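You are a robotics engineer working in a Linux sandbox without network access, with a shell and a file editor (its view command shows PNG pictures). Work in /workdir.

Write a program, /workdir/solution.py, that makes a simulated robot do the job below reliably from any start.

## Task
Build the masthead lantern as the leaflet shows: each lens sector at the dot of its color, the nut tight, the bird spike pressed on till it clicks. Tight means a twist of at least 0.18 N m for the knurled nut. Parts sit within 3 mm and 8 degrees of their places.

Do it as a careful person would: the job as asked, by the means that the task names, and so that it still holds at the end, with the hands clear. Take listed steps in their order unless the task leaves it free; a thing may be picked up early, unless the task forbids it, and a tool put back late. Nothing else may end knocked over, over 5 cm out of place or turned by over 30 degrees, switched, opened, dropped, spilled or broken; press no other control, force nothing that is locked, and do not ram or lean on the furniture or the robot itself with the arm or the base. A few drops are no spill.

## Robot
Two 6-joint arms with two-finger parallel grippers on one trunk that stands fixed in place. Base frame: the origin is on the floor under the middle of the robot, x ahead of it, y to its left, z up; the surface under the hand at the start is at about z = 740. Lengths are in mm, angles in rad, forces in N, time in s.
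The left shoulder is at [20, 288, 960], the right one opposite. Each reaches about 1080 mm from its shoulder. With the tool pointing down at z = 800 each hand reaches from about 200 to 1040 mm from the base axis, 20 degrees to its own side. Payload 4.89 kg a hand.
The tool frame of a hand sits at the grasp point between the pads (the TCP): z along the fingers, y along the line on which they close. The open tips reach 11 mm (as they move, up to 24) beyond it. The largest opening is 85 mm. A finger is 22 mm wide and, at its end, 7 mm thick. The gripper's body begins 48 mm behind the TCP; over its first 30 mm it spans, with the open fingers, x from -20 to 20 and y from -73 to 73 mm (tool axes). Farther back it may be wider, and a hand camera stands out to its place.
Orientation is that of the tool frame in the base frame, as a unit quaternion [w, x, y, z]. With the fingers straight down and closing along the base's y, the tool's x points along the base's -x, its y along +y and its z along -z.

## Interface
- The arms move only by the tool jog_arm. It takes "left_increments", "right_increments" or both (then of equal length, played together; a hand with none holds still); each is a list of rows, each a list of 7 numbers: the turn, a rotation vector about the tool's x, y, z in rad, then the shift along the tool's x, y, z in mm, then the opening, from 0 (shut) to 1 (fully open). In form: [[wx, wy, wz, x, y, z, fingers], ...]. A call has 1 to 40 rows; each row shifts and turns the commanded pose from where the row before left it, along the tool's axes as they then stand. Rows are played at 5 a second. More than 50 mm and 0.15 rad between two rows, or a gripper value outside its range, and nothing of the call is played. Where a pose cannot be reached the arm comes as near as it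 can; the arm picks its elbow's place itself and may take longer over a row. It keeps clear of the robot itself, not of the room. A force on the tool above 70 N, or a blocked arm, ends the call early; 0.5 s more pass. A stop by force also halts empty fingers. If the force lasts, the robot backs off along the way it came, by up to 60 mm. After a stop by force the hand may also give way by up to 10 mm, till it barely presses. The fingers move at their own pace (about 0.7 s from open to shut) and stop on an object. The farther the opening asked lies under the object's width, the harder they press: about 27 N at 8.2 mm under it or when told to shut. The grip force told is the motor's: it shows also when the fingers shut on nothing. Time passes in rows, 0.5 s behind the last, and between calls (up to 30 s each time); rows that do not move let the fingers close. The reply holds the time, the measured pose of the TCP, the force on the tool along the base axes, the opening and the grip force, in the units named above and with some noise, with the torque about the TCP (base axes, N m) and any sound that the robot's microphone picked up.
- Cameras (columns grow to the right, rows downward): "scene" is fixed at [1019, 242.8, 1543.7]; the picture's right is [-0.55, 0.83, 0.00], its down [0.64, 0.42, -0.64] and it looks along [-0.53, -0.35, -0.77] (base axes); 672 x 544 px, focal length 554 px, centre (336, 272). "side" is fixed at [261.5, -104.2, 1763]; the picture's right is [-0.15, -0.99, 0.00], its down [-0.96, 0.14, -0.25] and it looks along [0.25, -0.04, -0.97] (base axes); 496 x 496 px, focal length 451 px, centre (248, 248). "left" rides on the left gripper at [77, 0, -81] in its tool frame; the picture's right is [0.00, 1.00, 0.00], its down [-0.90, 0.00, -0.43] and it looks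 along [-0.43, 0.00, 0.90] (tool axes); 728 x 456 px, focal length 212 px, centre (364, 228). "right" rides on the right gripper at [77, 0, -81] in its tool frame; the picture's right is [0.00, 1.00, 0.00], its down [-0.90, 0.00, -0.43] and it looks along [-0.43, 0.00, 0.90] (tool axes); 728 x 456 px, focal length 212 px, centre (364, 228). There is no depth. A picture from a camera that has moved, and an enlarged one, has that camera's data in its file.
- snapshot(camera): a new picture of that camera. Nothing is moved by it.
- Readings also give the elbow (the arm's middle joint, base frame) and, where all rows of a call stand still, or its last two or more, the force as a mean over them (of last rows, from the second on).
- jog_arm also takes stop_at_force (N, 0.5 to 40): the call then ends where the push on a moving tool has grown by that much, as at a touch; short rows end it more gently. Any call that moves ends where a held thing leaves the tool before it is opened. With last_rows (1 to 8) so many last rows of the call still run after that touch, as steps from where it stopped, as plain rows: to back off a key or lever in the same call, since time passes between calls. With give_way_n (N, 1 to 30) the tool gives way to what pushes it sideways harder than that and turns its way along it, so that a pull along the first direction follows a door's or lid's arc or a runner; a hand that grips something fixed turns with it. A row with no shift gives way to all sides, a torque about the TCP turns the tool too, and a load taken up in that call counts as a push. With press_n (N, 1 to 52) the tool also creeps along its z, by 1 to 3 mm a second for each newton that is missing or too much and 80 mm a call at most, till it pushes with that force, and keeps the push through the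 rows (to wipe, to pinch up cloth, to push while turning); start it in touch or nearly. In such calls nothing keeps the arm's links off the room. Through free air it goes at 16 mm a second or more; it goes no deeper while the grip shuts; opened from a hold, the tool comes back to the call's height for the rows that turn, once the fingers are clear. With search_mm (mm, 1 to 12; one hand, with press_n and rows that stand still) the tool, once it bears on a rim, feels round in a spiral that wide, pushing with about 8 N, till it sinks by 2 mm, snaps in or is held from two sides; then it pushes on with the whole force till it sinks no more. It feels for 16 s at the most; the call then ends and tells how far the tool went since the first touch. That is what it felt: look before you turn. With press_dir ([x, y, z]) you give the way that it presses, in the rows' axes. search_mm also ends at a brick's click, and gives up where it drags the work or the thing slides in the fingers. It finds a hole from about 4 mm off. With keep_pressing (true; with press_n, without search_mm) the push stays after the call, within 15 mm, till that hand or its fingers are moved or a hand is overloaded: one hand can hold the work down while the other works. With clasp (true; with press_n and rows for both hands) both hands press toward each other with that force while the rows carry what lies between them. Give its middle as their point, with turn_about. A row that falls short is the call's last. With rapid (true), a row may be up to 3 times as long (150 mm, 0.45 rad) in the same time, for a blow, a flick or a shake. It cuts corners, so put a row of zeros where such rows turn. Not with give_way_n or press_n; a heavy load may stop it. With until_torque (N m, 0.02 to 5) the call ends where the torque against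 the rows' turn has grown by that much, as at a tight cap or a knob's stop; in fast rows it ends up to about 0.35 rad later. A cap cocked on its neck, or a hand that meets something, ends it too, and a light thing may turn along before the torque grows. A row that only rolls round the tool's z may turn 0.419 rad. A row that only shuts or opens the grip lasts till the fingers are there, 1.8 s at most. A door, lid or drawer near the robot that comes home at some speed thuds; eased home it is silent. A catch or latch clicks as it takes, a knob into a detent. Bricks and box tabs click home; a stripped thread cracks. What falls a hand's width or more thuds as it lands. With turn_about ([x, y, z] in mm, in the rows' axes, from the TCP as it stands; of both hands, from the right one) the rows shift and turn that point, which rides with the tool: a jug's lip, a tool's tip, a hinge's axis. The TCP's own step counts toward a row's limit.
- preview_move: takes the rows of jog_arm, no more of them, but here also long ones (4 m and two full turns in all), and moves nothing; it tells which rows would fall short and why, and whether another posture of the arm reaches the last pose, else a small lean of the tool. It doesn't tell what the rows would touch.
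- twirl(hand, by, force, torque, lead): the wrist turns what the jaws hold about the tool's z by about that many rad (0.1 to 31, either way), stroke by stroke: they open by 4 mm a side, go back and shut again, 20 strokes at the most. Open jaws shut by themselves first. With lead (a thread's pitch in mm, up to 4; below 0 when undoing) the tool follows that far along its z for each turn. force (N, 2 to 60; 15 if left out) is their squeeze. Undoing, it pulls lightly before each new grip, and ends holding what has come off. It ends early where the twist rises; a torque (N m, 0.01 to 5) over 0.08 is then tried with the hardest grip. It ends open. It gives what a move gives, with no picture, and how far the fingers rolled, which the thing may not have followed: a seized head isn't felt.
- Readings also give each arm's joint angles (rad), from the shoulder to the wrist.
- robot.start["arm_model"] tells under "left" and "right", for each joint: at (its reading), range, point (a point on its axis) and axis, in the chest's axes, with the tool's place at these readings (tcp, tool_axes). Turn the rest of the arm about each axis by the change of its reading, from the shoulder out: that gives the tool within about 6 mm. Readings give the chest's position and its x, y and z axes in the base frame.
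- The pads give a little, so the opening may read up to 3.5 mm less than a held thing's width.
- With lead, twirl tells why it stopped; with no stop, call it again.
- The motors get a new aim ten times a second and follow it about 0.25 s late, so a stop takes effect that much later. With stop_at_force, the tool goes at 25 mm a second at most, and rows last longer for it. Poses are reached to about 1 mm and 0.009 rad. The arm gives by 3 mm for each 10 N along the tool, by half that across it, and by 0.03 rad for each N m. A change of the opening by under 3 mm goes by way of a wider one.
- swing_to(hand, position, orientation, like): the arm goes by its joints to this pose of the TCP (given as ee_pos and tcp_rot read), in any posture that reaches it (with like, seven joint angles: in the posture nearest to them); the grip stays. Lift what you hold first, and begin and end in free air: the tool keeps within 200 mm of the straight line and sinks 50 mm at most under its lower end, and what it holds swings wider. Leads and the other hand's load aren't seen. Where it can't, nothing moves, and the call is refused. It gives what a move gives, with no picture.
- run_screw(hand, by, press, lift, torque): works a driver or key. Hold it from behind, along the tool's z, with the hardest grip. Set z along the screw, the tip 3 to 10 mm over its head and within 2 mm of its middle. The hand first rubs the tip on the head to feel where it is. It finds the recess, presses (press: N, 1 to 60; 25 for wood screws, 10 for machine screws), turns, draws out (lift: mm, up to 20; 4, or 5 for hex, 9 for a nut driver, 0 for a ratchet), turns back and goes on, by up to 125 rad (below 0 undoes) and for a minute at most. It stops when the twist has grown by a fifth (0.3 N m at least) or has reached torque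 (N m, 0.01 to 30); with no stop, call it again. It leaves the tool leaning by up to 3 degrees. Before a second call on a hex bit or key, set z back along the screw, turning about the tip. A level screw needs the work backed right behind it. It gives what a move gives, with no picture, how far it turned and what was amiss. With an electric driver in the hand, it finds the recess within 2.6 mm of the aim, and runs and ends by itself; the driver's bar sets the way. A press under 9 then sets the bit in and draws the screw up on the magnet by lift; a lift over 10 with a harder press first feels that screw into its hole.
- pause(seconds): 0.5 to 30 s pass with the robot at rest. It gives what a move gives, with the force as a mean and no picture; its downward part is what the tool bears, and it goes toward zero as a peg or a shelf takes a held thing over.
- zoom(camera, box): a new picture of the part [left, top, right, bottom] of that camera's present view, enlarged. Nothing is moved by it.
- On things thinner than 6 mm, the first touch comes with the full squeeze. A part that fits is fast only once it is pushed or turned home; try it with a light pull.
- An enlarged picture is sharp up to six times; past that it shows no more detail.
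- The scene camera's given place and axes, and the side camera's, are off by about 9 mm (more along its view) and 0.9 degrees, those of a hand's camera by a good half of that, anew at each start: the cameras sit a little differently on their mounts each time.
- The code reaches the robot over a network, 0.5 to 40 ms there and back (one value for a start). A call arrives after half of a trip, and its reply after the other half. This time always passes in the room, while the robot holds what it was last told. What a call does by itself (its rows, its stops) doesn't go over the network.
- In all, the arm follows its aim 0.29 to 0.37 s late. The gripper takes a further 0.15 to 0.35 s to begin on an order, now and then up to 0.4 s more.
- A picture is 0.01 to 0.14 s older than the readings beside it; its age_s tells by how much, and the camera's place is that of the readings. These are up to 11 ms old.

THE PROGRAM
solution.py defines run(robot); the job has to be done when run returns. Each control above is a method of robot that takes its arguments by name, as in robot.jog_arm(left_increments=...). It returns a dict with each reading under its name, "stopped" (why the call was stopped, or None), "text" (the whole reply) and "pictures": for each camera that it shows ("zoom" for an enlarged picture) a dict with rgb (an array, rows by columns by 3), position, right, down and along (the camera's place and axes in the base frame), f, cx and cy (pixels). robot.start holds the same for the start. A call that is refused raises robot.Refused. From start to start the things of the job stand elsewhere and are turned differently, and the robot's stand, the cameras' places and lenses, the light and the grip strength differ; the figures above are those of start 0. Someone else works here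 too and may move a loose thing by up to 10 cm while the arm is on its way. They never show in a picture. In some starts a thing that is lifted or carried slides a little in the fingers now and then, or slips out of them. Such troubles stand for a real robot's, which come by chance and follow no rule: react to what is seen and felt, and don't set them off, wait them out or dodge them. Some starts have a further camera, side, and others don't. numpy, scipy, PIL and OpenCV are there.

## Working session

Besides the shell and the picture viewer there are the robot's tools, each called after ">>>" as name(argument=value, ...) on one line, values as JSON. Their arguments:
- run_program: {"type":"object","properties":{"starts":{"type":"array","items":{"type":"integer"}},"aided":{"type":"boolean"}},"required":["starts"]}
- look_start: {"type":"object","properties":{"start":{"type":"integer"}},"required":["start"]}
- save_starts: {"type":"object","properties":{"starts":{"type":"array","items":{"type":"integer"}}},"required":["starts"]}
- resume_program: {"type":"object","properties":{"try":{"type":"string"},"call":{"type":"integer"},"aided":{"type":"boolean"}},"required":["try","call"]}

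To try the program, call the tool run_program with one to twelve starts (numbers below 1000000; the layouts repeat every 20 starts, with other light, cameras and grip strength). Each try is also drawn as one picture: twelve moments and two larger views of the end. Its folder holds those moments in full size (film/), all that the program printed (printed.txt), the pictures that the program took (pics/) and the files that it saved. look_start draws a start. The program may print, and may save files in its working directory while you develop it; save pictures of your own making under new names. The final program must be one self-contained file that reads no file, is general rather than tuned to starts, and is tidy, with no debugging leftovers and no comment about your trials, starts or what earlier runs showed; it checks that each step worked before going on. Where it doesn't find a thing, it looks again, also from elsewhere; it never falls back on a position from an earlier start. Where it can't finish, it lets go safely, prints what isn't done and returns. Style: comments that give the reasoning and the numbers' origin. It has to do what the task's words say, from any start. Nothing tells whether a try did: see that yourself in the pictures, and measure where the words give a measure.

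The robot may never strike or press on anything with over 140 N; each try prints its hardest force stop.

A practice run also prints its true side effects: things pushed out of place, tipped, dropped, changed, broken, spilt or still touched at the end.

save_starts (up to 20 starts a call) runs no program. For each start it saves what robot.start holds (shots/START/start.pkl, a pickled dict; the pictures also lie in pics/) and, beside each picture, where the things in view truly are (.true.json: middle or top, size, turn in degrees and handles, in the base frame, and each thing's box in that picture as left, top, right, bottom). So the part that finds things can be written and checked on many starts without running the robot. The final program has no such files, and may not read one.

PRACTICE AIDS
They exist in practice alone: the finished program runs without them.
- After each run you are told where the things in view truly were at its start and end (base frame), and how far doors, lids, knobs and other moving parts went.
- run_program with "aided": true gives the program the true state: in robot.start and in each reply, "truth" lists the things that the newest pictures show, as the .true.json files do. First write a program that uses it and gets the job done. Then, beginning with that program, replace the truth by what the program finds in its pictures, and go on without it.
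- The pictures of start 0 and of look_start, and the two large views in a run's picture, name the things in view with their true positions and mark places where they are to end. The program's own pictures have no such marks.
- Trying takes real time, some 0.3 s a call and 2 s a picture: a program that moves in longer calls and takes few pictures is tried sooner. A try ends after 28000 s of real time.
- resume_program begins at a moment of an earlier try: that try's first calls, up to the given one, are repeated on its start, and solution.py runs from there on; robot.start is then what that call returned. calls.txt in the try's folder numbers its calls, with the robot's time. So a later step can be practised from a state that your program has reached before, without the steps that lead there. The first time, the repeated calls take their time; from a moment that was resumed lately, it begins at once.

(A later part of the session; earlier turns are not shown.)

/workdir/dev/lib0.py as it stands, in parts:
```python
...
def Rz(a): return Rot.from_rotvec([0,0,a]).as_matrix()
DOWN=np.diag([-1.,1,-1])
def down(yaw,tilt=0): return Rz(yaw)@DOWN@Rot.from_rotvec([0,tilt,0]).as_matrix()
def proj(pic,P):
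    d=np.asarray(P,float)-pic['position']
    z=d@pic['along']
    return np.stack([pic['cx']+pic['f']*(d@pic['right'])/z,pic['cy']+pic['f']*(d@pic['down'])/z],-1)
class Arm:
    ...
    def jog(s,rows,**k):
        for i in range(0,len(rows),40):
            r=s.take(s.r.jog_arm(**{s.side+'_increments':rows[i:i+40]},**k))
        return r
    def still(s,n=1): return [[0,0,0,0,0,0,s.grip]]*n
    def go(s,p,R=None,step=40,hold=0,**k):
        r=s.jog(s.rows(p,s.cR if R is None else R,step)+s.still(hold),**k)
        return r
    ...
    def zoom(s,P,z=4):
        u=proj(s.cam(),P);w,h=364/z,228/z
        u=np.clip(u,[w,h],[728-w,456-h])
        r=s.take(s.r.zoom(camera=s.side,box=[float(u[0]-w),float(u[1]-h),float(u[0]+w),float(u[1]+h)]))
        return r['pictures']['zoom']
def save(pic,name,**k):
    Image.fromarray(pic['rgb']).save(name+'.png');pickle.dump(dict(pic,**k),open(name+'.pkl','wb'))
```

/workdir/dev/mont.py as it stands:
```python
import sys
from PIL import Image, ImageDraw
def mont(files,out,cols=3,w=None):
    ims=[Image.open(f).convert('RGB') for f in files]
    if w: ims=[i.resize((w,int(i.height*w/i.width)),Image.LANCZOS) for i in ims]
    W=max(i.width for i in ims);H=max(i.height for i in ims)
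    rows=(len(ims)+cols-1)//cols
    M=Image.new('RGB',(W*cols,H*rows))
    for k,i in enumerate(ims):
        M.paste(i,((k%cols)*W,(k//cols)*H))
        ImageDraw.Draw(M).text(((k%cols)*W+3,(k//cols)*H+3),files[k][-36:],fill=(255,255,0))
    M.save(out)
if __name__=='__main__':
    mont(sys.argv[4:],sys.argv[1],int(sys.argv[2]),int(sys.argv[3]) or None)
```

View /workdir/v/a.png

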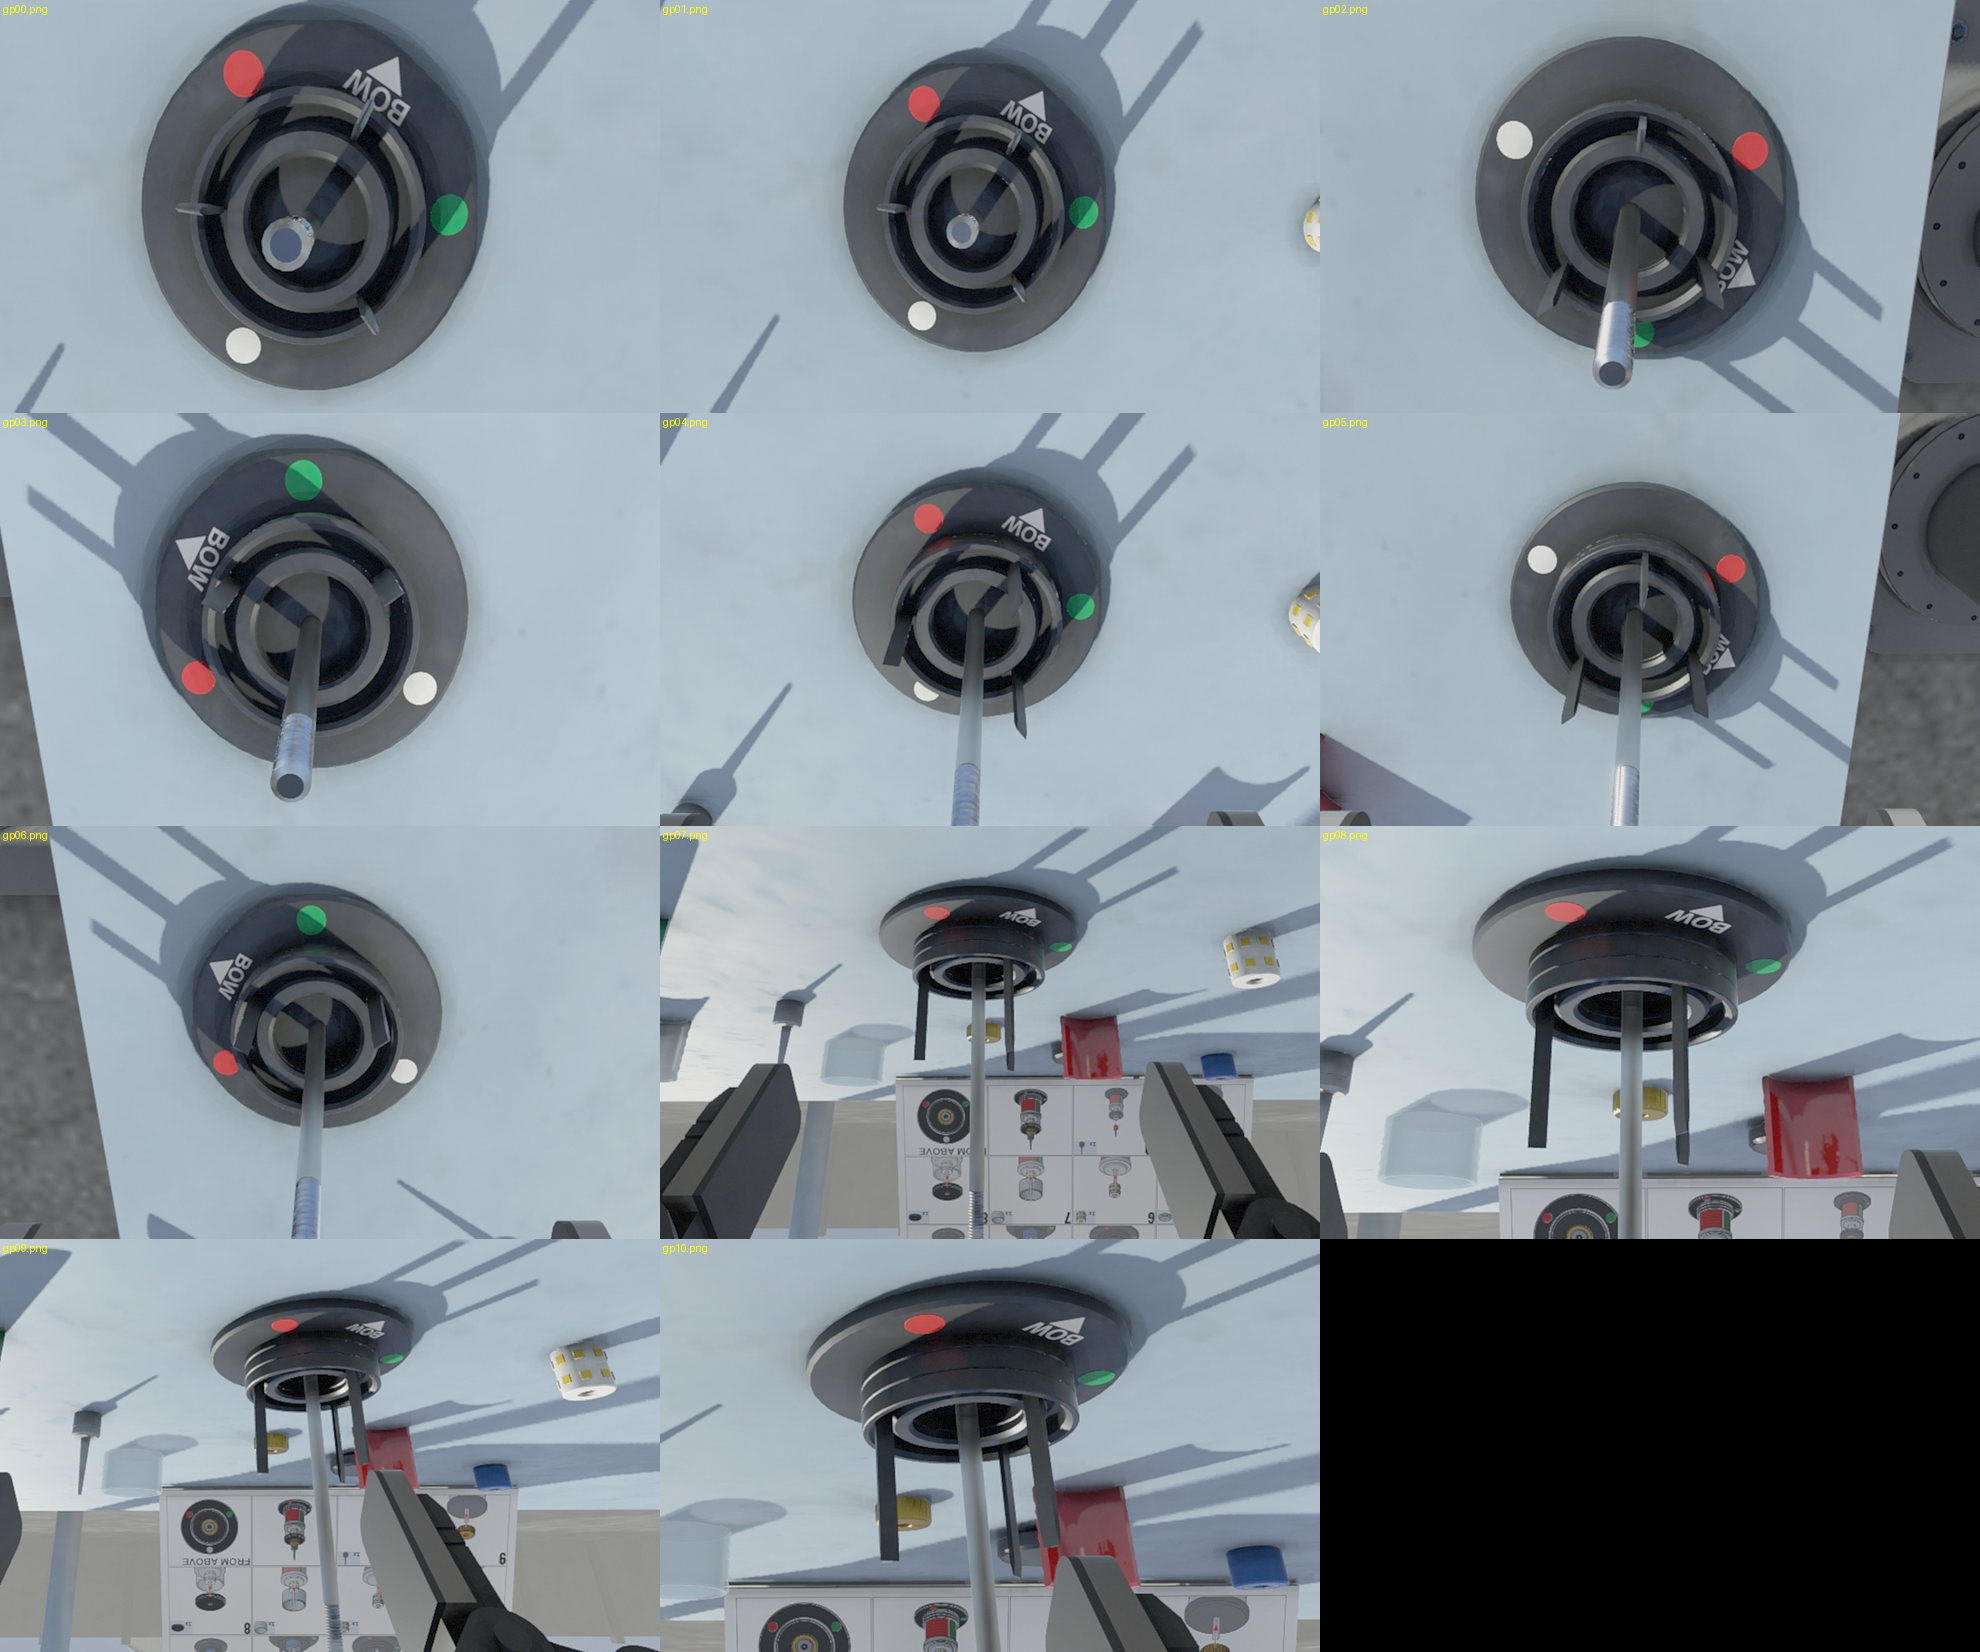

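```bash
cd /workdir; cat > dev/cal0.py <<'E'
import sys; sys.path.insert(0,'/workdir/dev')
from lib0 import *
import cv2,glob
from scipy.optimize import least_squares
from scipy import ndimage as ndi
def fix(p,x):
    C=np.array([p['right'],p['down'],p['along']]).T
    u,_,v=np.linalg.svd(C);C=u@v
    C2=C@Rot.from_rotvec(x[3:6]).as_matrix()
    return dict(p,position=p['position']+C@x[:3],right=C2[:,0],down=C2[:,1],along=C2[:,2])
pics=[pickle.load(open(f,'rb')) for f in sorted(glob.glob('runs/004_start0/p*.pkl'))]
S=728/660
g={0:[(243,73),(449,215),(243,345)],1:[(264,103),(424,212),(262,316)],2:[(430,150),None,(194,140)],3:[(198,265),(303,67),(420,275)],4:[(269,106),(420,193),None],5:[(411,155),None,(222,146)],6:[None,(311,94),None],8:[(245,86),(443,140),None],10:[(264,85),(436,139),None]}
obs=[]
for k,l in g.items():
    im=pics[k]['rgb'].astype(float)
    for j,u in enumerate(l):
        if u is None: continue
        u=(np.array(u)*S).astype(int)
        ch=[im[...,0]-im[...,1],im[...,1]-im[...,0],im.min(2)][j]
        m=ch>[25,12,90][j]
        lab,_=ndi.label(m);m=ndi.binary_fill_holes(lab==lab[u[1],u[0]])
        c=np.array(ndi.center_of_mass(m))[::-1]+.5
        obs.append((k,j,c))
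def res(x):
    return np.concatenate([proj(fix(pics[k],x),x[6+3*j:9+3*j])-c for k,j,c in obs]+[x[:3]/10,x[3:6]/.02])
x0=np.r_[np.zeros(6),np.tile([440,-131,745],3)]
s=least_squares(res,x0,x_scale=np.r_[1,1,1,.01,.01,.01,np.ones(9)])
x=s.x
if __name__=='__main__':
    np.set_printoptions(precision=3,suppress=True)
    print(x[:6],x[6:].reshape(3,3));print(s.fun[:-6].reshape(-1,2).T)
    D=x[6:].reshape(3,3)
    c=np.linalg.solve(2*(D[1:,:2]-D[0,:2]),(D[1:,:2]**2).sum(1)-(D[0,:2]**2).sum());print(c,np.linalg.norm(D[:,:2]-c,axis=1),np.degrees(np.arctan2(*(D[:,:2]-c).T[::-1])))
    for p in pics: 
        C=np.array([p['right'],p['down'],p['along']]).T
        print(p['R'].T@(p['position']-p['p']),(p['R'].T@C)[:,2])
E
python3 dev/cal0.py
```

```text
[ 7.115 -4.878 -1.796 -0.003 -0.007 -0.001] [[ 405.142 -146.601  746.395]
 [ 438.032  -92.261  746.233]
 [ 472.264 -149.98   746.771]]
[[-0.301 -0.58   0.108 -0.146 -0.519  0.068  0.623  0.255  0.156 -0.036
  -0.259  0.445  0.208 -0.579 -0.344 -0.314  0.03   0.49   0.025  0.546]
 [ 0.123  0.373  0.163 -0.052  0.073  0.063 -0.222  0.08  -0.6   -0.044
   0.134 -0.31   0.052 -0.356 -0.141  0.244 -0.737 -0.869  1.052  0.776]]
[ 439.607 -130.338] [38.11 38.11 38.11] [-154.738   92.368  -31.026]
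[ 77.2   0.2 -81.7] [-0.43   0.001  0.903]
[ 77.2   0.3 -81.3] [-0.43   0.002  0.903]
[ 76.619   0.251 -81.692] [-0.431  0.001  0.902]
[ 76.832  -0.2   -81.783] [-0.427 -0.001  0.904]
[ 77.3    -0.263 -81.4  ] [-0.43   0.001  0.903]
[ 77.084   0.424 -81.609] [-0.433  0.001  0.902]
[ 76.988  -0.218 -81.712] [-0.428 -0.003  0.904]
[ 76.703   0.301 -81.811] [-0.429 -0.     0.903]
[ 76.703   0.201 -81.811] [-0.429 -0.     0.903]
[ 76.921   0.002 -81.864] [-0.429 -0.     0.903]
[ 76.997   0.002 -81.929] [-0.429 -0.     0.903]
```

```bash
cd /workdir; cat > dev/ortho.py <<'E'
import cv2,numpy as np
from lib0 import proj
def ortho(p,O,ex,ey,xr,yr,s=8,gam=.55,grid=5):
    xs=np.arange(xr[0],xr[1],1/s);ys=np.arange(yr[1],yr[0],-1/s)
    P=np.array(O)+xs[None,:,None]*np.array(ex)+ys[:,None,None]*np.array(ey)
    u=(proj(p,P)-.5).astype('f4')
    im=cv2.remap(p['rgb'],u[...,0],u[...,1],cv2.INTER_CUBIC)
    im=((im/255.)**gam*255).astype('u1').copy()
    if grid:
      for x in range(int(np.ceil(xr[0]/grid))*grid,xr[1],grid):
        for y in range(int(np.ceil(yr[0]/grid))*grid,yr[1],grid):
            cv2.circle(im,(int((x-xr[0])*s),int((yr[1]-y)*s)),1,(255,255,0) if x and y else (255,0,0),-1)
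      for x in range(int(np.ceil(xr[0]/10))*10,xr[1],10): cv2.putText(im,str(x),(int((x-xr[0])*s),12),0,.4,(255,0,0))
      for y in range(int(np.ceil(yr[0]/10))*10,yr[1],10): cv2.putText(im,str(y),(0,int((yr[1]-y)*s)),0,.4,(255,0,0))
    return im
def side(p,c,xr,yr,**k):
    d=np.array(c)-p['position'];d[2]=0;d/=np.linalg.norm(d)
    return ortho(p,c,[d[1],-d[0],0],[0,0,1],xr,yr,**k)
def hcat(ims):
    H=max(i.shape[0] for i in ims)
    return np.hstack([np.pad(i,((0,H-i.shape[0]),(0,4),(0,0))) for i in ims])
E
python3 - <<'E'
import sys; sys.path.insert(0,'dev')
from cal0 import *
from ortho import *
P=[fix(p,x) for p in pics];c=np.array([439.6,-130.4,740])
b=np.radians(149);e=np.array([np.cos(b),np.sin(b),0]);f=np.array([-e[1],e[0],0])
a1=side(P[10],c,(-50,50),(-10,75),s=10)
a2=ortho(P[0],c+[0,0,22],e,f,(-42,42),(-42,43),s=10)
Image.fromarray(hcat([a1,a2])).save('v/a.png')
# triangulate clicked points
def tri(l):
    A=np.zeros((3,3));B=np.zeros(3)
    for k,u in l:
        p=P[k];u=np.array(u)*S;d=p['along']+(u[0]-p['cx'])/p['f']*p['right']+(u[1]-p['cy'])/p['f']*p['down'];d/=np.linalg.norm(d)
        M=np.eye(3)-np.outer(d,d);A+=M;B+=M@p['position']
    q=np.linalg.solve(A,B)-c
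    return np.round([np.hypot(q[0],q[1]),np.degrees(np.arctan2(q@f,q@e)),q[2]],1)
print('rod',tri([(0,(285.5,244.5)),(1,(301,231.5)),(2,(292,373)),(3,(290,372.5))]))
print('post',tri([(8,(217,321)),(10,(230,321)),(4,(230,252))]))
print('post',tri([(8,(362,338)),(10,(391,307)),(3,(213,192))]))
E
```

```text
rod [ 1.000e-01 -7.730e+01  1.334e+02]
post [ 24.5 111.7  59. ]
post [23.7 -2.8 62.3]
```

View /workdir/v/a.png

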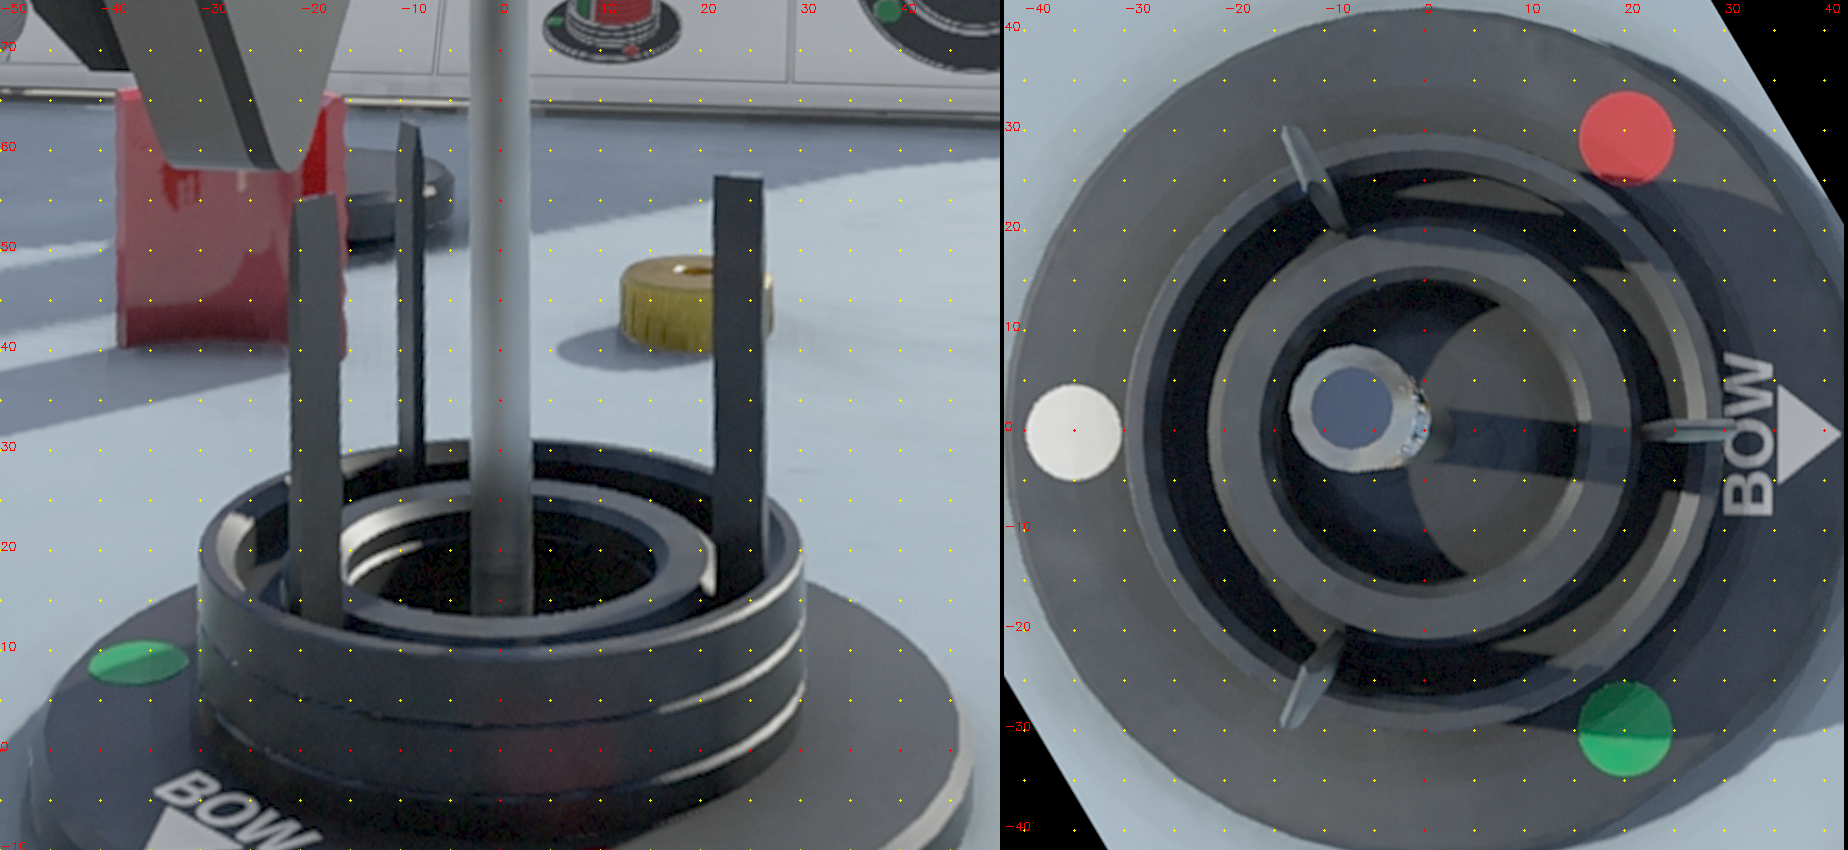

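```bash
cd /workdir; cat >> dev/lib0.py <<'E'
def tip(w):
    sa=-0.092+w/2/57.15
    return 24.3-57.15*(1-np.sqrt(1-sa*sa))
def settle(A,p,R=None,tol=.15,n=4,verbose=False):
    p=np.array(p,float);R=A.cR.copy() if R is None else R
    A.go(p,R,hold=1)
    for i in range(n):
        e=p-A.p;er=R@A.R.T
        if verbose: print('  settle',np.round(e,2),np.round(Rot.from_matrix(er).as_rotvec(),4))
        if np.linalg.norm(e)<tol and Rot.from_matrix(er).magnitude()<.004:break
        A.go(A.cp+e,er@A.cR,hold=1)
def grip(A,w,n=4):
    A.grip=float(np.clip(w/85,0,1));return A.jog(A.still(n))
def short(A):
    r=A.last
    return f"t{r['t']} p{A.p} F{A.F} T{A.T} w{A.w} gf{r[A.side+'_finger_force']} {r['stopped']} "+' '.join(l for l in r['text'].split('\n') if not l.startswith(('left','right','chest','t:')))
def thing(r,name,k=0): return [t for t in r['truth'] if name in t['name']][k]
E
cat > solution.py <<'E'
import sys; sys.path.insert(0,'/workdir/dev')
from lib0 import *
def run(robot):
    S=robot.start
    A=Arm(robot,'right');L=Arm(robot,'left')
    b=np.array([439.7,-130.6,740])
    L.go([300,200,950],down(-1.2,-.7));L.go([350,60,830],down(-1.2,-.9))
    n=[0]
    def obs(z=3,h=80):
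        save(L.zoom(b+[0,0,h],z),f'o{n[0]:02d}');n[0]+=1
    for name,k,dia,depth in [('driver',0,30,10),('lamp',1,20,10)]:
        t=thing(S,name,k);c=np.array(t['centre']);top=t['foot_top_z'][1]
        A.grip=(dia+20)/85
        A.go([A.cp[0],A.cp[1],950],down(0));A.go([c[0],c[1],950]);settle(A,[c[0],c[1],top+40],verbose=True)
        settle(A,[c[0],c[1],top-depth+tip(dia)],verbose=True)
        grip(A,0);print(short(A))
        A.go(A.cp+[0,0,30]);save(A.zoom(A.p-[0,0,20],4),name+'0')
        A.go([c[0],c[1],930]);A.go([b[0],b[1],930])
        zb=top-depth+tip(dia)-740
        settle(A,b+[0,0,134+zb+5],verbose=True);save(A.zoom(A.p-[0,0,20],4),name+'1');obs(3,130)
        for i in range(4):
            A.go(A.cp-[0,0,4],stop_at_force=5,hold=2);print(short(A))
        A.go([A.cp[0],A.cp[1],740+90],stop_at_force=5);print(short(A));obs()
        grip(A,dia+8);print(short(A));obs()
        A.go(A.cp+[0,0,100]);r=robot.snapshot(camera='right');print(thing(r,name,k),thing(r,'base'))
E
```

```text
(no output)
```

>>> run_program(starts=[0], aided=true)

```text
start 0: the program ran to its end; ended at 78 s after 69 calls; force stops 0; side effects: none; picture: runs/005_start0/film.png
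truly, at the start (base frame, mm): lantern base middle [440.0, -131.0, 807.0], turned -121.0 degrees; red lens sector middle [575.0, -56.0, 762.0], turned 0.0 degrees; green lens sector middle [428.0, -286.0, 762.0], turned -151.0 degrees; white lens sector middle [579.0, -371.0, 762.0], turned -25.0 degrees; driver module middle [708.0, 95.0, 751.0], turned 16.0 degrees; lamp core middle [453.0, 218.0, 751.0], turned 71.0 degrees; lamp core middle [442.0, -4.0, 751.0], turned -146.0 degrees; middle deck middle [533.0, 281.0, 749.0], turned -105.0 degrees; anchor light lens middle [656.0, -245.0, 756.0], turned 105.0 degrees; lantern hood middle [659.0, -43.0, 747.0], turned 102.0 degrees; knurled nut middle [598.0, -131.0, 746.0], turned -155.0 degrees; bird spike middle [540.0, -258.0, 766.0], turned 109.0 degrees
truly, at the end (base frame, mm): lantern base middle [440.0, -131.0, 807.0], turned -121.0 degrees; red lens sector middle [575.0, -56.0, 762.0], turned 0.0 degrees; green lens sector middle [428.0, -286.0, 762.0], turned -151.0 degrees; white lens sector middle [579.0, -371.0, 762.0], turned -25.0 degrees; driver module middle [441.0, -131.0, 761.0], turned 12.0 degrees; lamp core middle [453.0, 218.0, 751.0], turned 71.0 degrees; lamp core middle [441.0, -131.0, 783.0], turned -153.0 degrees; middle deck middle [533.0, 281.0, 749.0], turned -105.0 degrees; anchor light lens middle [656.0, -245.0, 756.0], turned 105.0 degrees; lantern hood middle [659.0, -43.0, 747.0], turned 102.0 degrees; knurled nut middle [598.0, -131.0, 746.0], turned -155.0 degrees; bird spike middle [540.0, -258.0, 766.0], turned 109.0 degrees
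ce on the tool changed by as much as was asked; the commanded pose now lies on the row's line, as far along as the tool got
t35.1 p[ 440.  -131.2  904.4] F[-1.3 -0.8 -0.2] T[-0.04  0.01  0.  ] w29.3 gf26.9 None 
t36.3 p[ 439.8 -131.   899.6] F[0.3 0.  0.3] T[ 0.01 -0.02  0.01] w29.3 gf26.5 None 
t39.6 p[ 439.6 -131.   830.9] F[ 0.  -0.4 -0.6] T[ 0.   -0.02  0.01] w29.3 gf26.7 None 
t41.7 p[ 439.6 -131.   830.9] F[ 0.6 -0.1 -0.7] T[ 0.01  0.02 -0.06] w38.6 gf0.1 None 
{'name': 'driver module', 'centre': [440.0, -131.0, 761.0], 'size': [30.0, 30.0, 22.0], 'yaw': 12.0, 'tilt': 0, 'foot_top_z': [750.0, 772.0]} {'name': 'lantern base', 'centre': [440.0, -131.0, 807.0], 'size': [92.0, 92.0, 134.0], 'yaw': -121.0, 'tilt': 0, 'foot_top_z': [740.0, 874.0]}
  settle [-0.3 -0.4  0. ] [0.002 0.    0.   ]
  settle [-0.4 -0.4 -0.2] [0. 0. 0.]
  settle [ 0.6  0.2 -0.3] [0. 0. 0.]
  settle [-0.1  1.  -0.1] [0. 0. 0.]
  settle [-0.4  1.2 -0.4] [0.004 0.    0.   ]
  settle [ 1.  -0.8  0.6] [-0.004 -0.006 -0.   ]
  settle [-0.4 -0.5 -0.7] [-0.002  0.006  0.   ]
  settle [ 0.4 -0.1 -0.6] [0.002 0.    0.   ]
t58.6 p[441.7  -4.  775.7] F[-0.6  0.   0.4] T[-0.02 -0.03  0.02] w19.7 gf26.8 None 
  settle [ 2.   1.3 -2.2] [0.002 0.    0.   ]
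  settle [-0.2 -1.3  1. ] [0.002 0.    0.   ]
  settle [-0.7 -0.4  0.1] [-0.004 -0.004  0.   ]
  settle [0. 0. 0.] [0.002 0.    0.   ]
t68.2 p[ 440.4 -130.2  910.9] F[-0.1 -0.2  0.4] T[-0.04 -0.03  0.  ] w19.7 gf26.4 None 
t69.3 p[ 440.5 -131.   908.1] F[-0.5 -0.5  1.1] T[-0.02 -0.01 -0.03] w19.7 gf26.3 stopped in row 3 (right hand): the force on the tool changed by as much as was asked; the commanded pose now lies on the row's line, as far along as the tool got stopped in row 3 (right hand): the force on the tool changed by as much as was asked; the commanded pose now lies on the row's line, as far along as the tool got
t70.5 p[ 440.2 -130.9  904. ] F[-1.2 -0.4 -0.4] T[-0.01  0.04 -0.01] w19.7 gf26.8 None 
t71.7 p[ 440.2 -131.   901. ] F[-0.6  0.3 -1. ] T[-0.03  0.    0.01] w19.7 gf26.5 None 
t75.0 p[ 439.8 -131.2  831.9] F[-1.   1.2  0.6] T[ 0.03  0.02 -0.03] w19.7 gf27.0 None 
t76.8 p[ 439.8 -131.2  831.9] F[-0.1  0.2 -0.8] T[ 0.04  0.   -0.04] w27.4 gf0.1 None 
{'name': 'lamp core', 'centre': [441.0, -131.0, 783.0], 'size': [20.0, 20.0, 22.0], 'yaw': -153.0, 'tilt': 0, 'foot_top_z': [772.0, 794.0]} {'name': 'lantern base', 'centre': [440.0, -131.0, 807.0], 'size': [92.0, 92.0, 134.0], 'yaw': -121.0, 'tilt': 0, 'foot_top_z': [740.0, 874.0]}
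```

```bash
cd /workdir/runs/005_start0; head -22 printed.txt | cut -c1-170; python3 ../../dev/mont.py ../../v/a.png 4 490 driver0.png driver1.png o00.png o01.png o02.png lamp0.png lamp1.png o03.png o04.png o05.png; ls -la --time-style=full-iso solution.py printed.txt pics | head -8
```

```text
  settle [ 2.6  0.2 -1.3] [0. 0. 0.]
  settle [-0.6  0.1  0.1] [0. 0. 0.]
  settle [-0.5  0.1  0. ] [0. 0. 0.]
  settle [-0.5  0.1  0. ] [0. 0. 0.]
  settle [ 0.5   0.6  -1.24] [0. 0. 0.]
  settle [-0.1   0.   -0.24] [0. 0. 0.]
  settle [-0.3   0.1   0.76] [0. 0. 0.]
  settle [-0.3   0.    0.76] [0. 0. 0.]
t21.1 p[707.6  95.9 776.2] F[ 0.4 -0.5  0.9] T[0.02 0.01 0.01] w29.3 gf27.0 None 
  settle [0.8  0.3  2.26] [0. 0. 0.]
  settle [-0.1  -0.3  -1.14] [0. 0. 0.]
  settle [ 0.7   0.2  -0.14] [0. 0. 0.]
  settle [-0.1  -0.4   0.06] [0. 0. 0.]
t32.7 p[ 440.6 -131.   911.9] F[-0.3 -0.6 -1. ] T[0.   0.04 0.01] w29.3 gf26.8 None 
t33.9 p[ 440.1 -131.   908.4] F[0.3 0.6 0.1] T[-0.04  0.01  0.  ] w29.3 gf26.7 stopped in row 3 (right hand): the force on the tool changed by as much as was asked; the c
t35.1 p[ 440.  -131.2  904.4] F[-1.3 -0.8 -0.2] T[-0.04  0.01  0.  ] w29.3 gf26.9 None 
t36.3 p[ 439.8 -131.   899.6] F[0.3 0.  0.3] T[ 0.01 -0.02  0.01] w29.3 gf26.5 None 
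t39.6 p[ 439.6 -131.   830.9] F[ 0.  -0.4 -0.6] T[ 0.   -0.02  0.01] w29.3 gf26.7 None 
t41.7 p[ 439.6 -131.   830.9] F[ 0.6 -0.1 -0.7] T[ 0.01  0.02 -0.06] w38.6 gf0.1 None 
{'name': 'driver module', 'centre': [440.0, -131.0, 761.0], 'size': [30.0, 30.0, 22.0], 'yaw': 12.0, 'tilt': 0, 'foot_top_z': [750.0, 772.0]} {'name': 'lantern base', 'ce
  settle [-0.3 -0.4  0. ] [0.002 0.    0.   ]
  settle [-0.4 -0.4 -0.2] [0. 0. 0.]
-rw-r--r-- 1 agent agent 3411 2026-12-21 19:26:51.341184325 +0000 printed.txt
-rw-r--r-- 1 agent agent 1281 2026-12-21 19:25:01.932788274 +0000 solution.py

pics:
total 6448
drwxr-xr-x 2 agent agent   4096 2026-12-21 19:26:51.314792046 +0000 .
drwxr-xr-x 4 agent agent   4096 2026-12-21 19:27:00.242992456 +0000 ..
-rw-r--r-- 1 agent agent    190 1970-01-01 00:00:00.000000000 +0000 000_left.json
```

View /workdir/v/a.png

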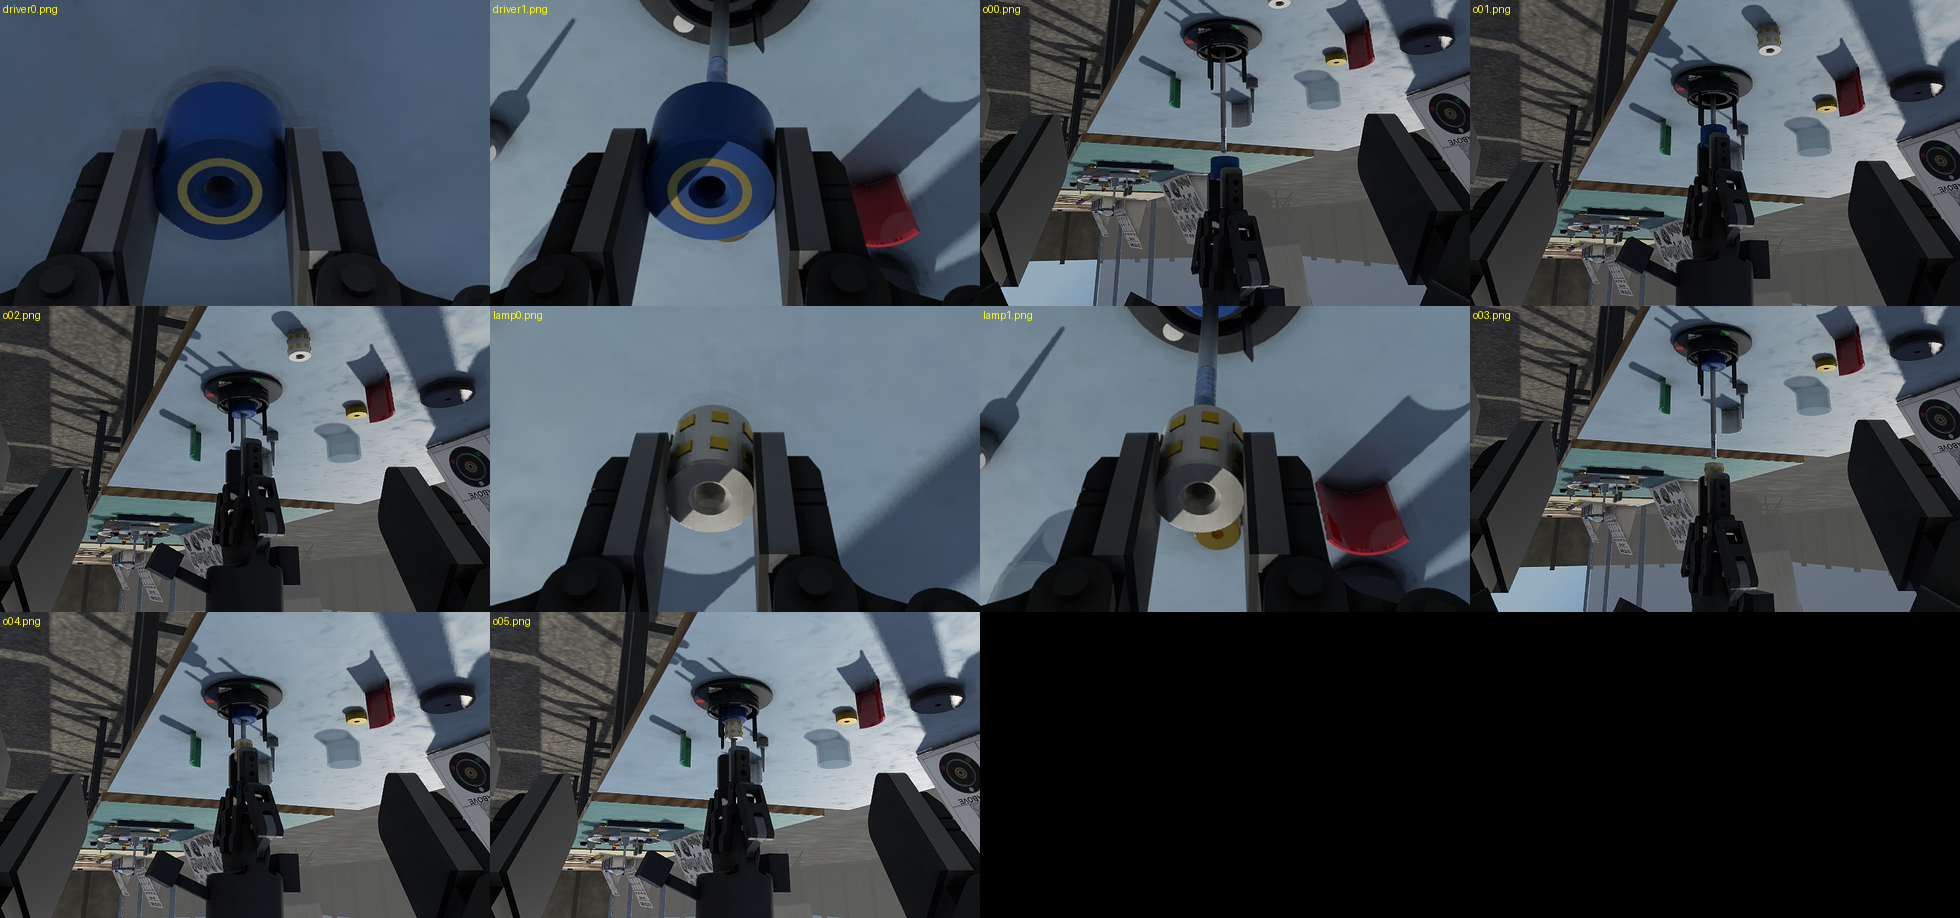

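```bash
cd /workdir; cat >> dev/lib0.py <<'E'
def wrap(a): return (a+np.pi)%(2*np.pi)-np.pi
def yawtilt(R):
    yaw=np.arctan2(-R[0,1],R[1,1]); M=(Rz(yaw)@DOWN).T@R
    return yaw,np.arctan2(M[0,2],M[2,2])
def azim(A,p):
    s=1 if A.side=='left' else -1
    d=np.array(p[:2])-[60,420*s]
    return np.arctan2(d[1],d[0])+s*np.arcsin(127/np.linalg.norm(d))
def goy(A,p,yaw,tilt=0,step=40):
    p=np.array(p,float);y0,t0=yawtilt(A.cR);p0=A.cp.copy()
    a0=azim(A,p0-A.cR[:,2]*242);a1=azim(A,p-down(yaw,tilt)[:,2]*242)
    y0=a0+wrap(y0-a0);yaw=a1+wrap(yaw-a1)
    n=int(max(1,np.ceil(np.linalg.norm(p-p0)/step),np.ceil(np.hypot(yaw-y0,tilt-t0)/.14)))
    rows=[]
    for f in np.arange(1,n+1)/n: rows+=A.rows(p0+(p-p0)*f,down(y0+(yaw-y0)*f,t0+(tilt-t0)*f),n=1)
    return A.jog(rows)
E
cat > solution.py <<'E'
import sys; sys.path.insert(0,'/workdir/dev')
from lib0 import *
import json
def run(robot):
    S=dict(truth=json.load(open('/workdir/shots/0/pics/000_scene.true.json'))['things'])
    if 'right_ee_pos' not in robot.start: robot.start=robot.pause(seconds=.5)
    A=Arm(robot,'right');L=Arm(robot,'left')
    b=np.array([439.8,-130.8,740])
    n=[0]
    def obs(P,z=4):
        save(L.zoom(P,z),f'o{n[0]:02d}');n[0]+=1
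    th=np.radians(45)
    for name,dot,half,sg in [('red',-154.75,6,-1),('green',92.75,6,1),('white',-31,8,1)]:
        t=thing(S,name);c=np.array(t['centre']);a=np.radians(t['yaw'])
        u=lambda a:np.array([np.cos(a),np.sin(a),0])
        apex=c+u(a)*(half-1.5-1.2)+[0,0,22]
        yaw=a+sg*np.pi/2+np.pi
        R=down(yaw,th);print('R',R.round(2))
        # low corner 10 below top
        off=-R@[-11,0,tip(5)]+[0,0,-10]
        A.grip=25/85
        A.go([A.cp[0],A.cp[1],950]);goy(A,[*(apex+off)[:2],950],yaw,th)
        settle(A,apex+off+[0,0,25],n=1);save(A.zoom(apex,4),name+'0')
        settle(A,apex+off,n=1)
        grip(A,0);print(short(A))
        A.go(A.cp+[0,0,30]);save(A.zoom(A.p+R[:,2]*20,4),name+'1');print(thing(A.last,name))
        A.go([A.cp[0],A.cp[1],950])
        a=np.radians(dot);yaw=a+sg*np.pi/2+np.pi;R=down(yaw,th)
        off=-R@[-11,0,tip(5)]+[0,0,-10]
        tgt=b+u(a)*(24.2-1.2)+off
        goy(A,[tgt[0],tgt[1],950],yaw,th)
        settle(A,tgt+[0,0,44+64],n=2);save(A.zoom(A.p+R[:,2]*20,4),name+'2');print(short(A),thing(A.last,name));obs(b+[0,0,90])
        A.go(A.cp-[0,0,36],stop_at_force=5,hold=2);print(short(A));obs(b+[0,0,70])
        A.go(A.cp-[0,0,22],stop_at_force=5,hold=2);print(short(A));obs(b+[0,0,70])
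        save(A.zoom(A.p+R[:,2]*20,4),name+'3');print(thing(A.last,name))
        grip(A,A.w+4);print(short(A))
        A.go(A.cp-R[:,2]*25);A.go(A.cp+[0,0,80]);r=robot.snapshot(camera='right');print(thing(r,name),thing(r,'base'))
E
```

```text
(no output)
```

>>> resume_program(try="runs/005_start0", call=69, aided=true)

```text
start 0: the program crashed; ended at 100 s after 16 calls; force stops 0; side effects: lantern red is still touched; picture: runs/006_start0/film.png
truly, at the start (base frame, mm): lantern base middle [440.0, -131.0, 807.0], turned -121.0 degrees; red lens sector middle [575.0, -56.0, 762.0], turned 0.0 degrees; green lens sector middle [428.0, -286.0, 762.0], turned -151.0 degrees; white lens sector middle [579.0, -371.0, 762.0], turned -25.0 degrees; driver module middle [708.0, 95.0, 751.0], turned 16.0 degrees; lamp core middle [453.0, 218.0, 751.0], turned 71.0 degrees; lamp core middle [442.0, -4.0, 751.0], turned -146.0 degrees; middle deck middle [533.0, 281.0, 749.0], turned -105.0 degrees; anchor light lens middle [656.0, -245.0, 756.0], turned 105.0 degrees; lantern hood middle [659.0, -43.0, 747.0], turned 102.0 degrees; knurled nut middle [598.0, -131.0, 746.0], turned -155.0 degrees; bird spike middle [540.0, -258.0, 766.0], turned 109.0 degrees
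truly, at the end (base frame, mm): lantern base middle [440.0, -131.0, 807.0], turned -121.0 degrees; red lens sector middle [424.0, -138.0, 827.0], turned -157.0 degrees; green lens sector middle [428.0, -286.0, 762.0], turned -151.0 degrees; white lens sector middle [579.0, -371.0, 762.0], turned -25.0 degrees; driver module middle [441.0, -131.0, 761.0], turned 15.0 degrees; lamp core middle [453.0, 218.0, 751.0], turned 71.0 degrees; lamp core middle [440.0, -131.0, 783.0], turned -155.0 degrees; middle deck middle [533.0, 281.0, 749.0], turned -105.0 degrees; anchor light lens middle [656.0, -245.0, 756.0], turned 105.0 degrees; lantern hood middle [659.0, -43.0, 747.0], turned 102.0 degrees; knurled nut middle [598.0, -131.0, 746.0], turned -155.0 degrees; bird spike middle [540.0, -258.0, 766.0], turned 109.0 degrees
R [[-0.   -1.   -0.  ]
 [-0.71  0.   -0.71]
 [ 0.71  0.   -0.71]]
t89.9 p[577.9 -46.1 798.9] F[-0.4  1.   0.1] T[ 0.03  0.02 -0.01] w4.5 gf23.7 None 
{'name': 'red lens sector', 'centre': [573.0, -57.0, 794.0], 'size': [12.0, 41.0, 44.0], 'yaw': -3.0, 'tilt': 3, 'foot_top_z': [772.0, 817.0]}
Traceback (most recent call last):
  File "solution.py", line 32, in run
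    settle(A,tgt+[0,0,44+64],n=2);save(A.zoom(A.p+R[:,2]*20,4),name+'2');print(short(A),thing(A.last,name));obs(b+[0,0,90])
                                                                               ~~~~~^^^
  File "/workdir/dev/lib0.py", line 68, in short
    return f"t{r['t']} p{A.p} F{A.F} T{A.T} w{A.w} gf{r[A.side+'_finger_force']} {r['stopped']} "+' '.join(l for l in r['text'].split('\n') if not l.startswith(('left','right','chest','t:')))
               ~^^^^^
KeyError: 't'
```

```bash
cd /workdir; sed -i "s/t{r\['t'\]} /t{r.get('t')} /; s/gf{r\[A.side+'_finger_force'\]} {r\['stopped'\]} /gf{r.get(A.side+'_finger_force')} /" dev/lib0.py; sed -i "s/^def thing.*/def thing(r,name,k=0):\n    l=[t for t in r['truth'] if name in t['name']]\n    return {a:b for a,b in l[k].items() if a in('centre','yaw','tilt','foot_top_z')} if len(l)>k else None/" dev/lib0.py; sed -i "s/('left','right','chest','t:')))/('left','right','chest','t:')))[:130]/" dev/lib0.py
```

```text
(no output)
```

>>> resume_program(try="runs/005_start0", call=69, aided=true)

```text
start 0: the program ran to its end; ended at 165 s after 78 calls; force stops 0; side effects: none; picture: runs/007_start0/film.png
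truly, at the start (base frame, mm): lantern base middle [440.0, -131.0, 807.0], turned -121.0 degrees; red lens sector middle [575.0, -56.0, 762.0], turned 0.0 degrees; green lens sector middle [428.0, -286.0, 762.0], turned -151.0 degrees; white lens sector middle [579.0, -371.0, 762.0], turned -25.0 degrees; driver module middle [708.0, 95.0, 751.0], turned 16.0 degrees; lamp core middle [453.0, 218.0, 751.0], turned 71.0 degrees; lamp core middle [442.0, -4.0, 751.0], turned -146.0 degrees; middle deck middle [533.0, 281.0, 749.0], turned -105.0 degrees; anchor light lens middle [656.0, -245.0, 756.0], turned 105.0 degrees; lantern hood middle [659.0, -43.0, 747.0], turned 102.0 degrees; knurled nut middle [598.0, -131.0, 746.0], turned -155.0 degrees; bird spike middle [540.0, -258.0, 766.0], turned 109.0 degrees
truly, at the end (base frame, mm): lantern base middle [440.0, -131.0, 807.0], turned -121.0 degrees; red lens sector middle [379.0, -168.0, 746.0], turned 113.0 degrees; green lens sector middle [441.0, -118.0, 782.0], turned 89.0 degrees; white lens sector middle [497.0, -235.0, 748.0], turned -110.0 degrees; driver module middle [441.0, -131.0, 761.0], turned 15.0 degrees; lamp core middle [453.0, 218.0, 751.0], turned 71.0 degrees; lamp core middle [440.0, -131.0, 783.0], turned -155.0 degrees; middle deck middle [533.0, 281.0, 749.0], turned -105.0 degrees; anchor light lens middle [656.0, -245.0, 756.0], turned 105.0 degrees; lantern hood middle [659.0, -43.0, 747.0], turned 102.0 degrees; knurled nut middle [598.0, -131.0, 746.0], turned -155.0 degrees; bird spike middle [540.0, -258.0, 766.0], turned 109.0 degrees
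 'tilt': 0, 'foot_top_z': [740.0, 874.0]}
R [[ 0.34 -0.87  0.34]
 [-0.62 -0.48 -0.62]
 [ 0.71  0.   -0.71]]
t120.7 p[ 420.  -279.6  798.8] F[-0.2 -0.5 -0.1] T[ 0.   -0.03 -0.02] w4.6 gf23.8 
{'centre': [428.0, -286.0, 792.0], 'yaw': -150.0, 'tilt': 3, 'foot_top_z': [770.0, 815.0]}
tNone p[ 447.3 -108.5  862.3] F[ 0.  -0.1 -0.2] T[-0.01 -0.01 -0.04] w4.6 gfNone 4.00 times; it has an f, cx and cy of its own {'centre': [439.0, -114.0, 826.0], 'yaw': 93.0, 'tilt': 4, 'foot_top_z': [803.0, 848.0]}
t132.2 p[ 447.8 -107.9  857.1] F[1.3 0.1 0.7] T[0.   0.   0.02] w4.6 gf23.4 stopped in row 1 (right hand): the force on the tool changed by as much as was asked; the commanded pose now lies on the row's lin
t133.5 p[ 448.  -108.   856.5] F[-0.1  0.5  0.1] T[ 0.   -0.01  0.01] w4.6 gf23.2 stopped in row 1 (right hand): the force on the tool changed by as much as was asked; the commanded pose now lies on the row's lin
{'centre': [439.0, -114.0, 820.0], 'yaw': 93.0, 'tilt': 7, 'foot_top_z': [798.0, 843.0]}
t135.4 p[ 447.7 -107.9  857. ] F[ 0.   0.1 -0.4] T[0.   0.04 0.02] w7.7 gf0.0 
{'centre': [441.0, -118.0, 782.0], 'yaw': 88.0, 'tilt': 0, 'foot_top_z': [760.0, 804.0]} {'centre': [440.0, -131.0, 807.0], 'yaw': -121.0, 'tilt': 0, 'foot_top_z': [740.0, 874.0]}
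R [[ 0.3   0.91  0.3 ]
 [ 0.64 -0.42  0.64]
 [ 0.71  0.   -0.71]]
t149.8 p[ 582.9 -381.3  798.7] F[0.8 0.5 0.5] T[-0.03 -0.01  0.02] w4.3 gf23.4 
{'centre': [579.0, -371.0, 792.0], 'yaw': -27.0, 'tilt': 4, 'foot_top_z': [770.0, 815.0]}
tNone p[ 453.7 -150.3  862.3] F[ 0.1 -0.6  0.3] T[ 0.01 -0.03  0.  ] w4.3 gfNone 4.00 times; it has an f, cx and cy of its own {'centre': [451.0, -140.0, 826.0], 'yaw': -33.0, 'tilt': 4, 'foot_top_z': [803.0, 849.0]}
t160.0 p[ 453.9 -150.2  861.9] F[ 0.3  0.7 -0.1] T[ 0.01 -0.04 -0.02] w4.3 gf23.8 stopped in row 1 (right hand): the force on the tool changed by as much as was asked; the commanded pose now lies on the row's lin
t161.3 p[ 454.7 -150.4  861.3] F[-0.6 -0.5  0.4] T[ 0.04 -0.03 -0.03] w4.3 gf23.5 stopped in row 1 (right hand): the force on the tool changed by as much as was asked; the commanded pose now lies on the row's lin
{'centre': [452.0, -139.0, 826.0], 'yaw': -33.0, 'tilt': 8, 'foot_top_z': [802.0, 849.0]}
t163.3 p[ 454.6 -150.4  861.3] F[-0.3  0.6  1. ] T[-0.05  0.01 -0.03] w8.1 gf0.0 
{'centre': [497.0, -235.0, 748.0], 'yaw': -110.0, 'tilt': 90, 'foot_top_z': [736.0, 760.0]} {'centre': [440.0, -131.0, 807.0], 'yaw': -121.0, 'tilt': 0, 'foot_top_z': [740.0, 874.0]}
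```

```bash
cd /workdir/runs/007_start0; head -12 printed.txt | cut -c1-170; python3 ../../dev/mont.py ../../v/a.png 3 660 red0.png red1.png red2.png o00.png o01.png green2.png o03.png white2.png o06.png
```

```text
R [[-0.   -1.   -0.  ]
 [-0.71  0.   -0.71]
 [ 0.71  0.   -0.71]]
t89.9 p[578.1 -46.8 798.7] F[ 0.1 -0.3  0. ] T[-0.01 -0.02  0.  ] w4.5 gf23.8 
{'centre': [573.0, -56.0, 795.0], 'yaw': -1.0, 'tilt': 3, 'foot_top_z': [772.0, 817.0]}
tNone p[ 423.3 -148.9  862.8] F[-0.2  0.6 -0.3] T[-0.01  0.    0.02] w4.5 gfNone 4.00 times; it has an f, cx and cy of its own {'centre': [424.0, -139.0, 826.0], 'yaw': -
t102.0 p[ 423.5 -149.2  857.1] F[0.3 0.9 0.6] T[0. 0. 0.] w4.5 gf23.7 stopped in row 1 (right hand): the force on the tool changed by as much as was asked; the commanded 
t103.3 p[ 423.4 -149.3  857.1] F[-0.7 -0.7  0.2] T[ 0.03  0.   -0.02] w4.5 gf23.3 stopped in row 1 (right hand): the force on the tool changed by as much as was asked; th
{'centre': [425.0, -139.0, 821.0], 'yaw': -155.0, 'tilt': 5, 'foot_top_z': [798.0, 843.0]}
t105.2 p[ 423.4 -149.3  857.1] F[ 0.   0.2 -0.5] T[ 0.02  0.01 -0.06] w8.0 gf0.1 
{'centre': [379.0, -168.0, 746.0], 'yaw': 113.0, 'tilt': 90, 'foot_top_z': [737.0, 755.0]} {'centre': [440.0, -131.0, 807.0], 'yaw': -121.0, 'tilt': 0, 'foot_top_z': [740
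R [[ 0.34 -0.87  0.34]
```

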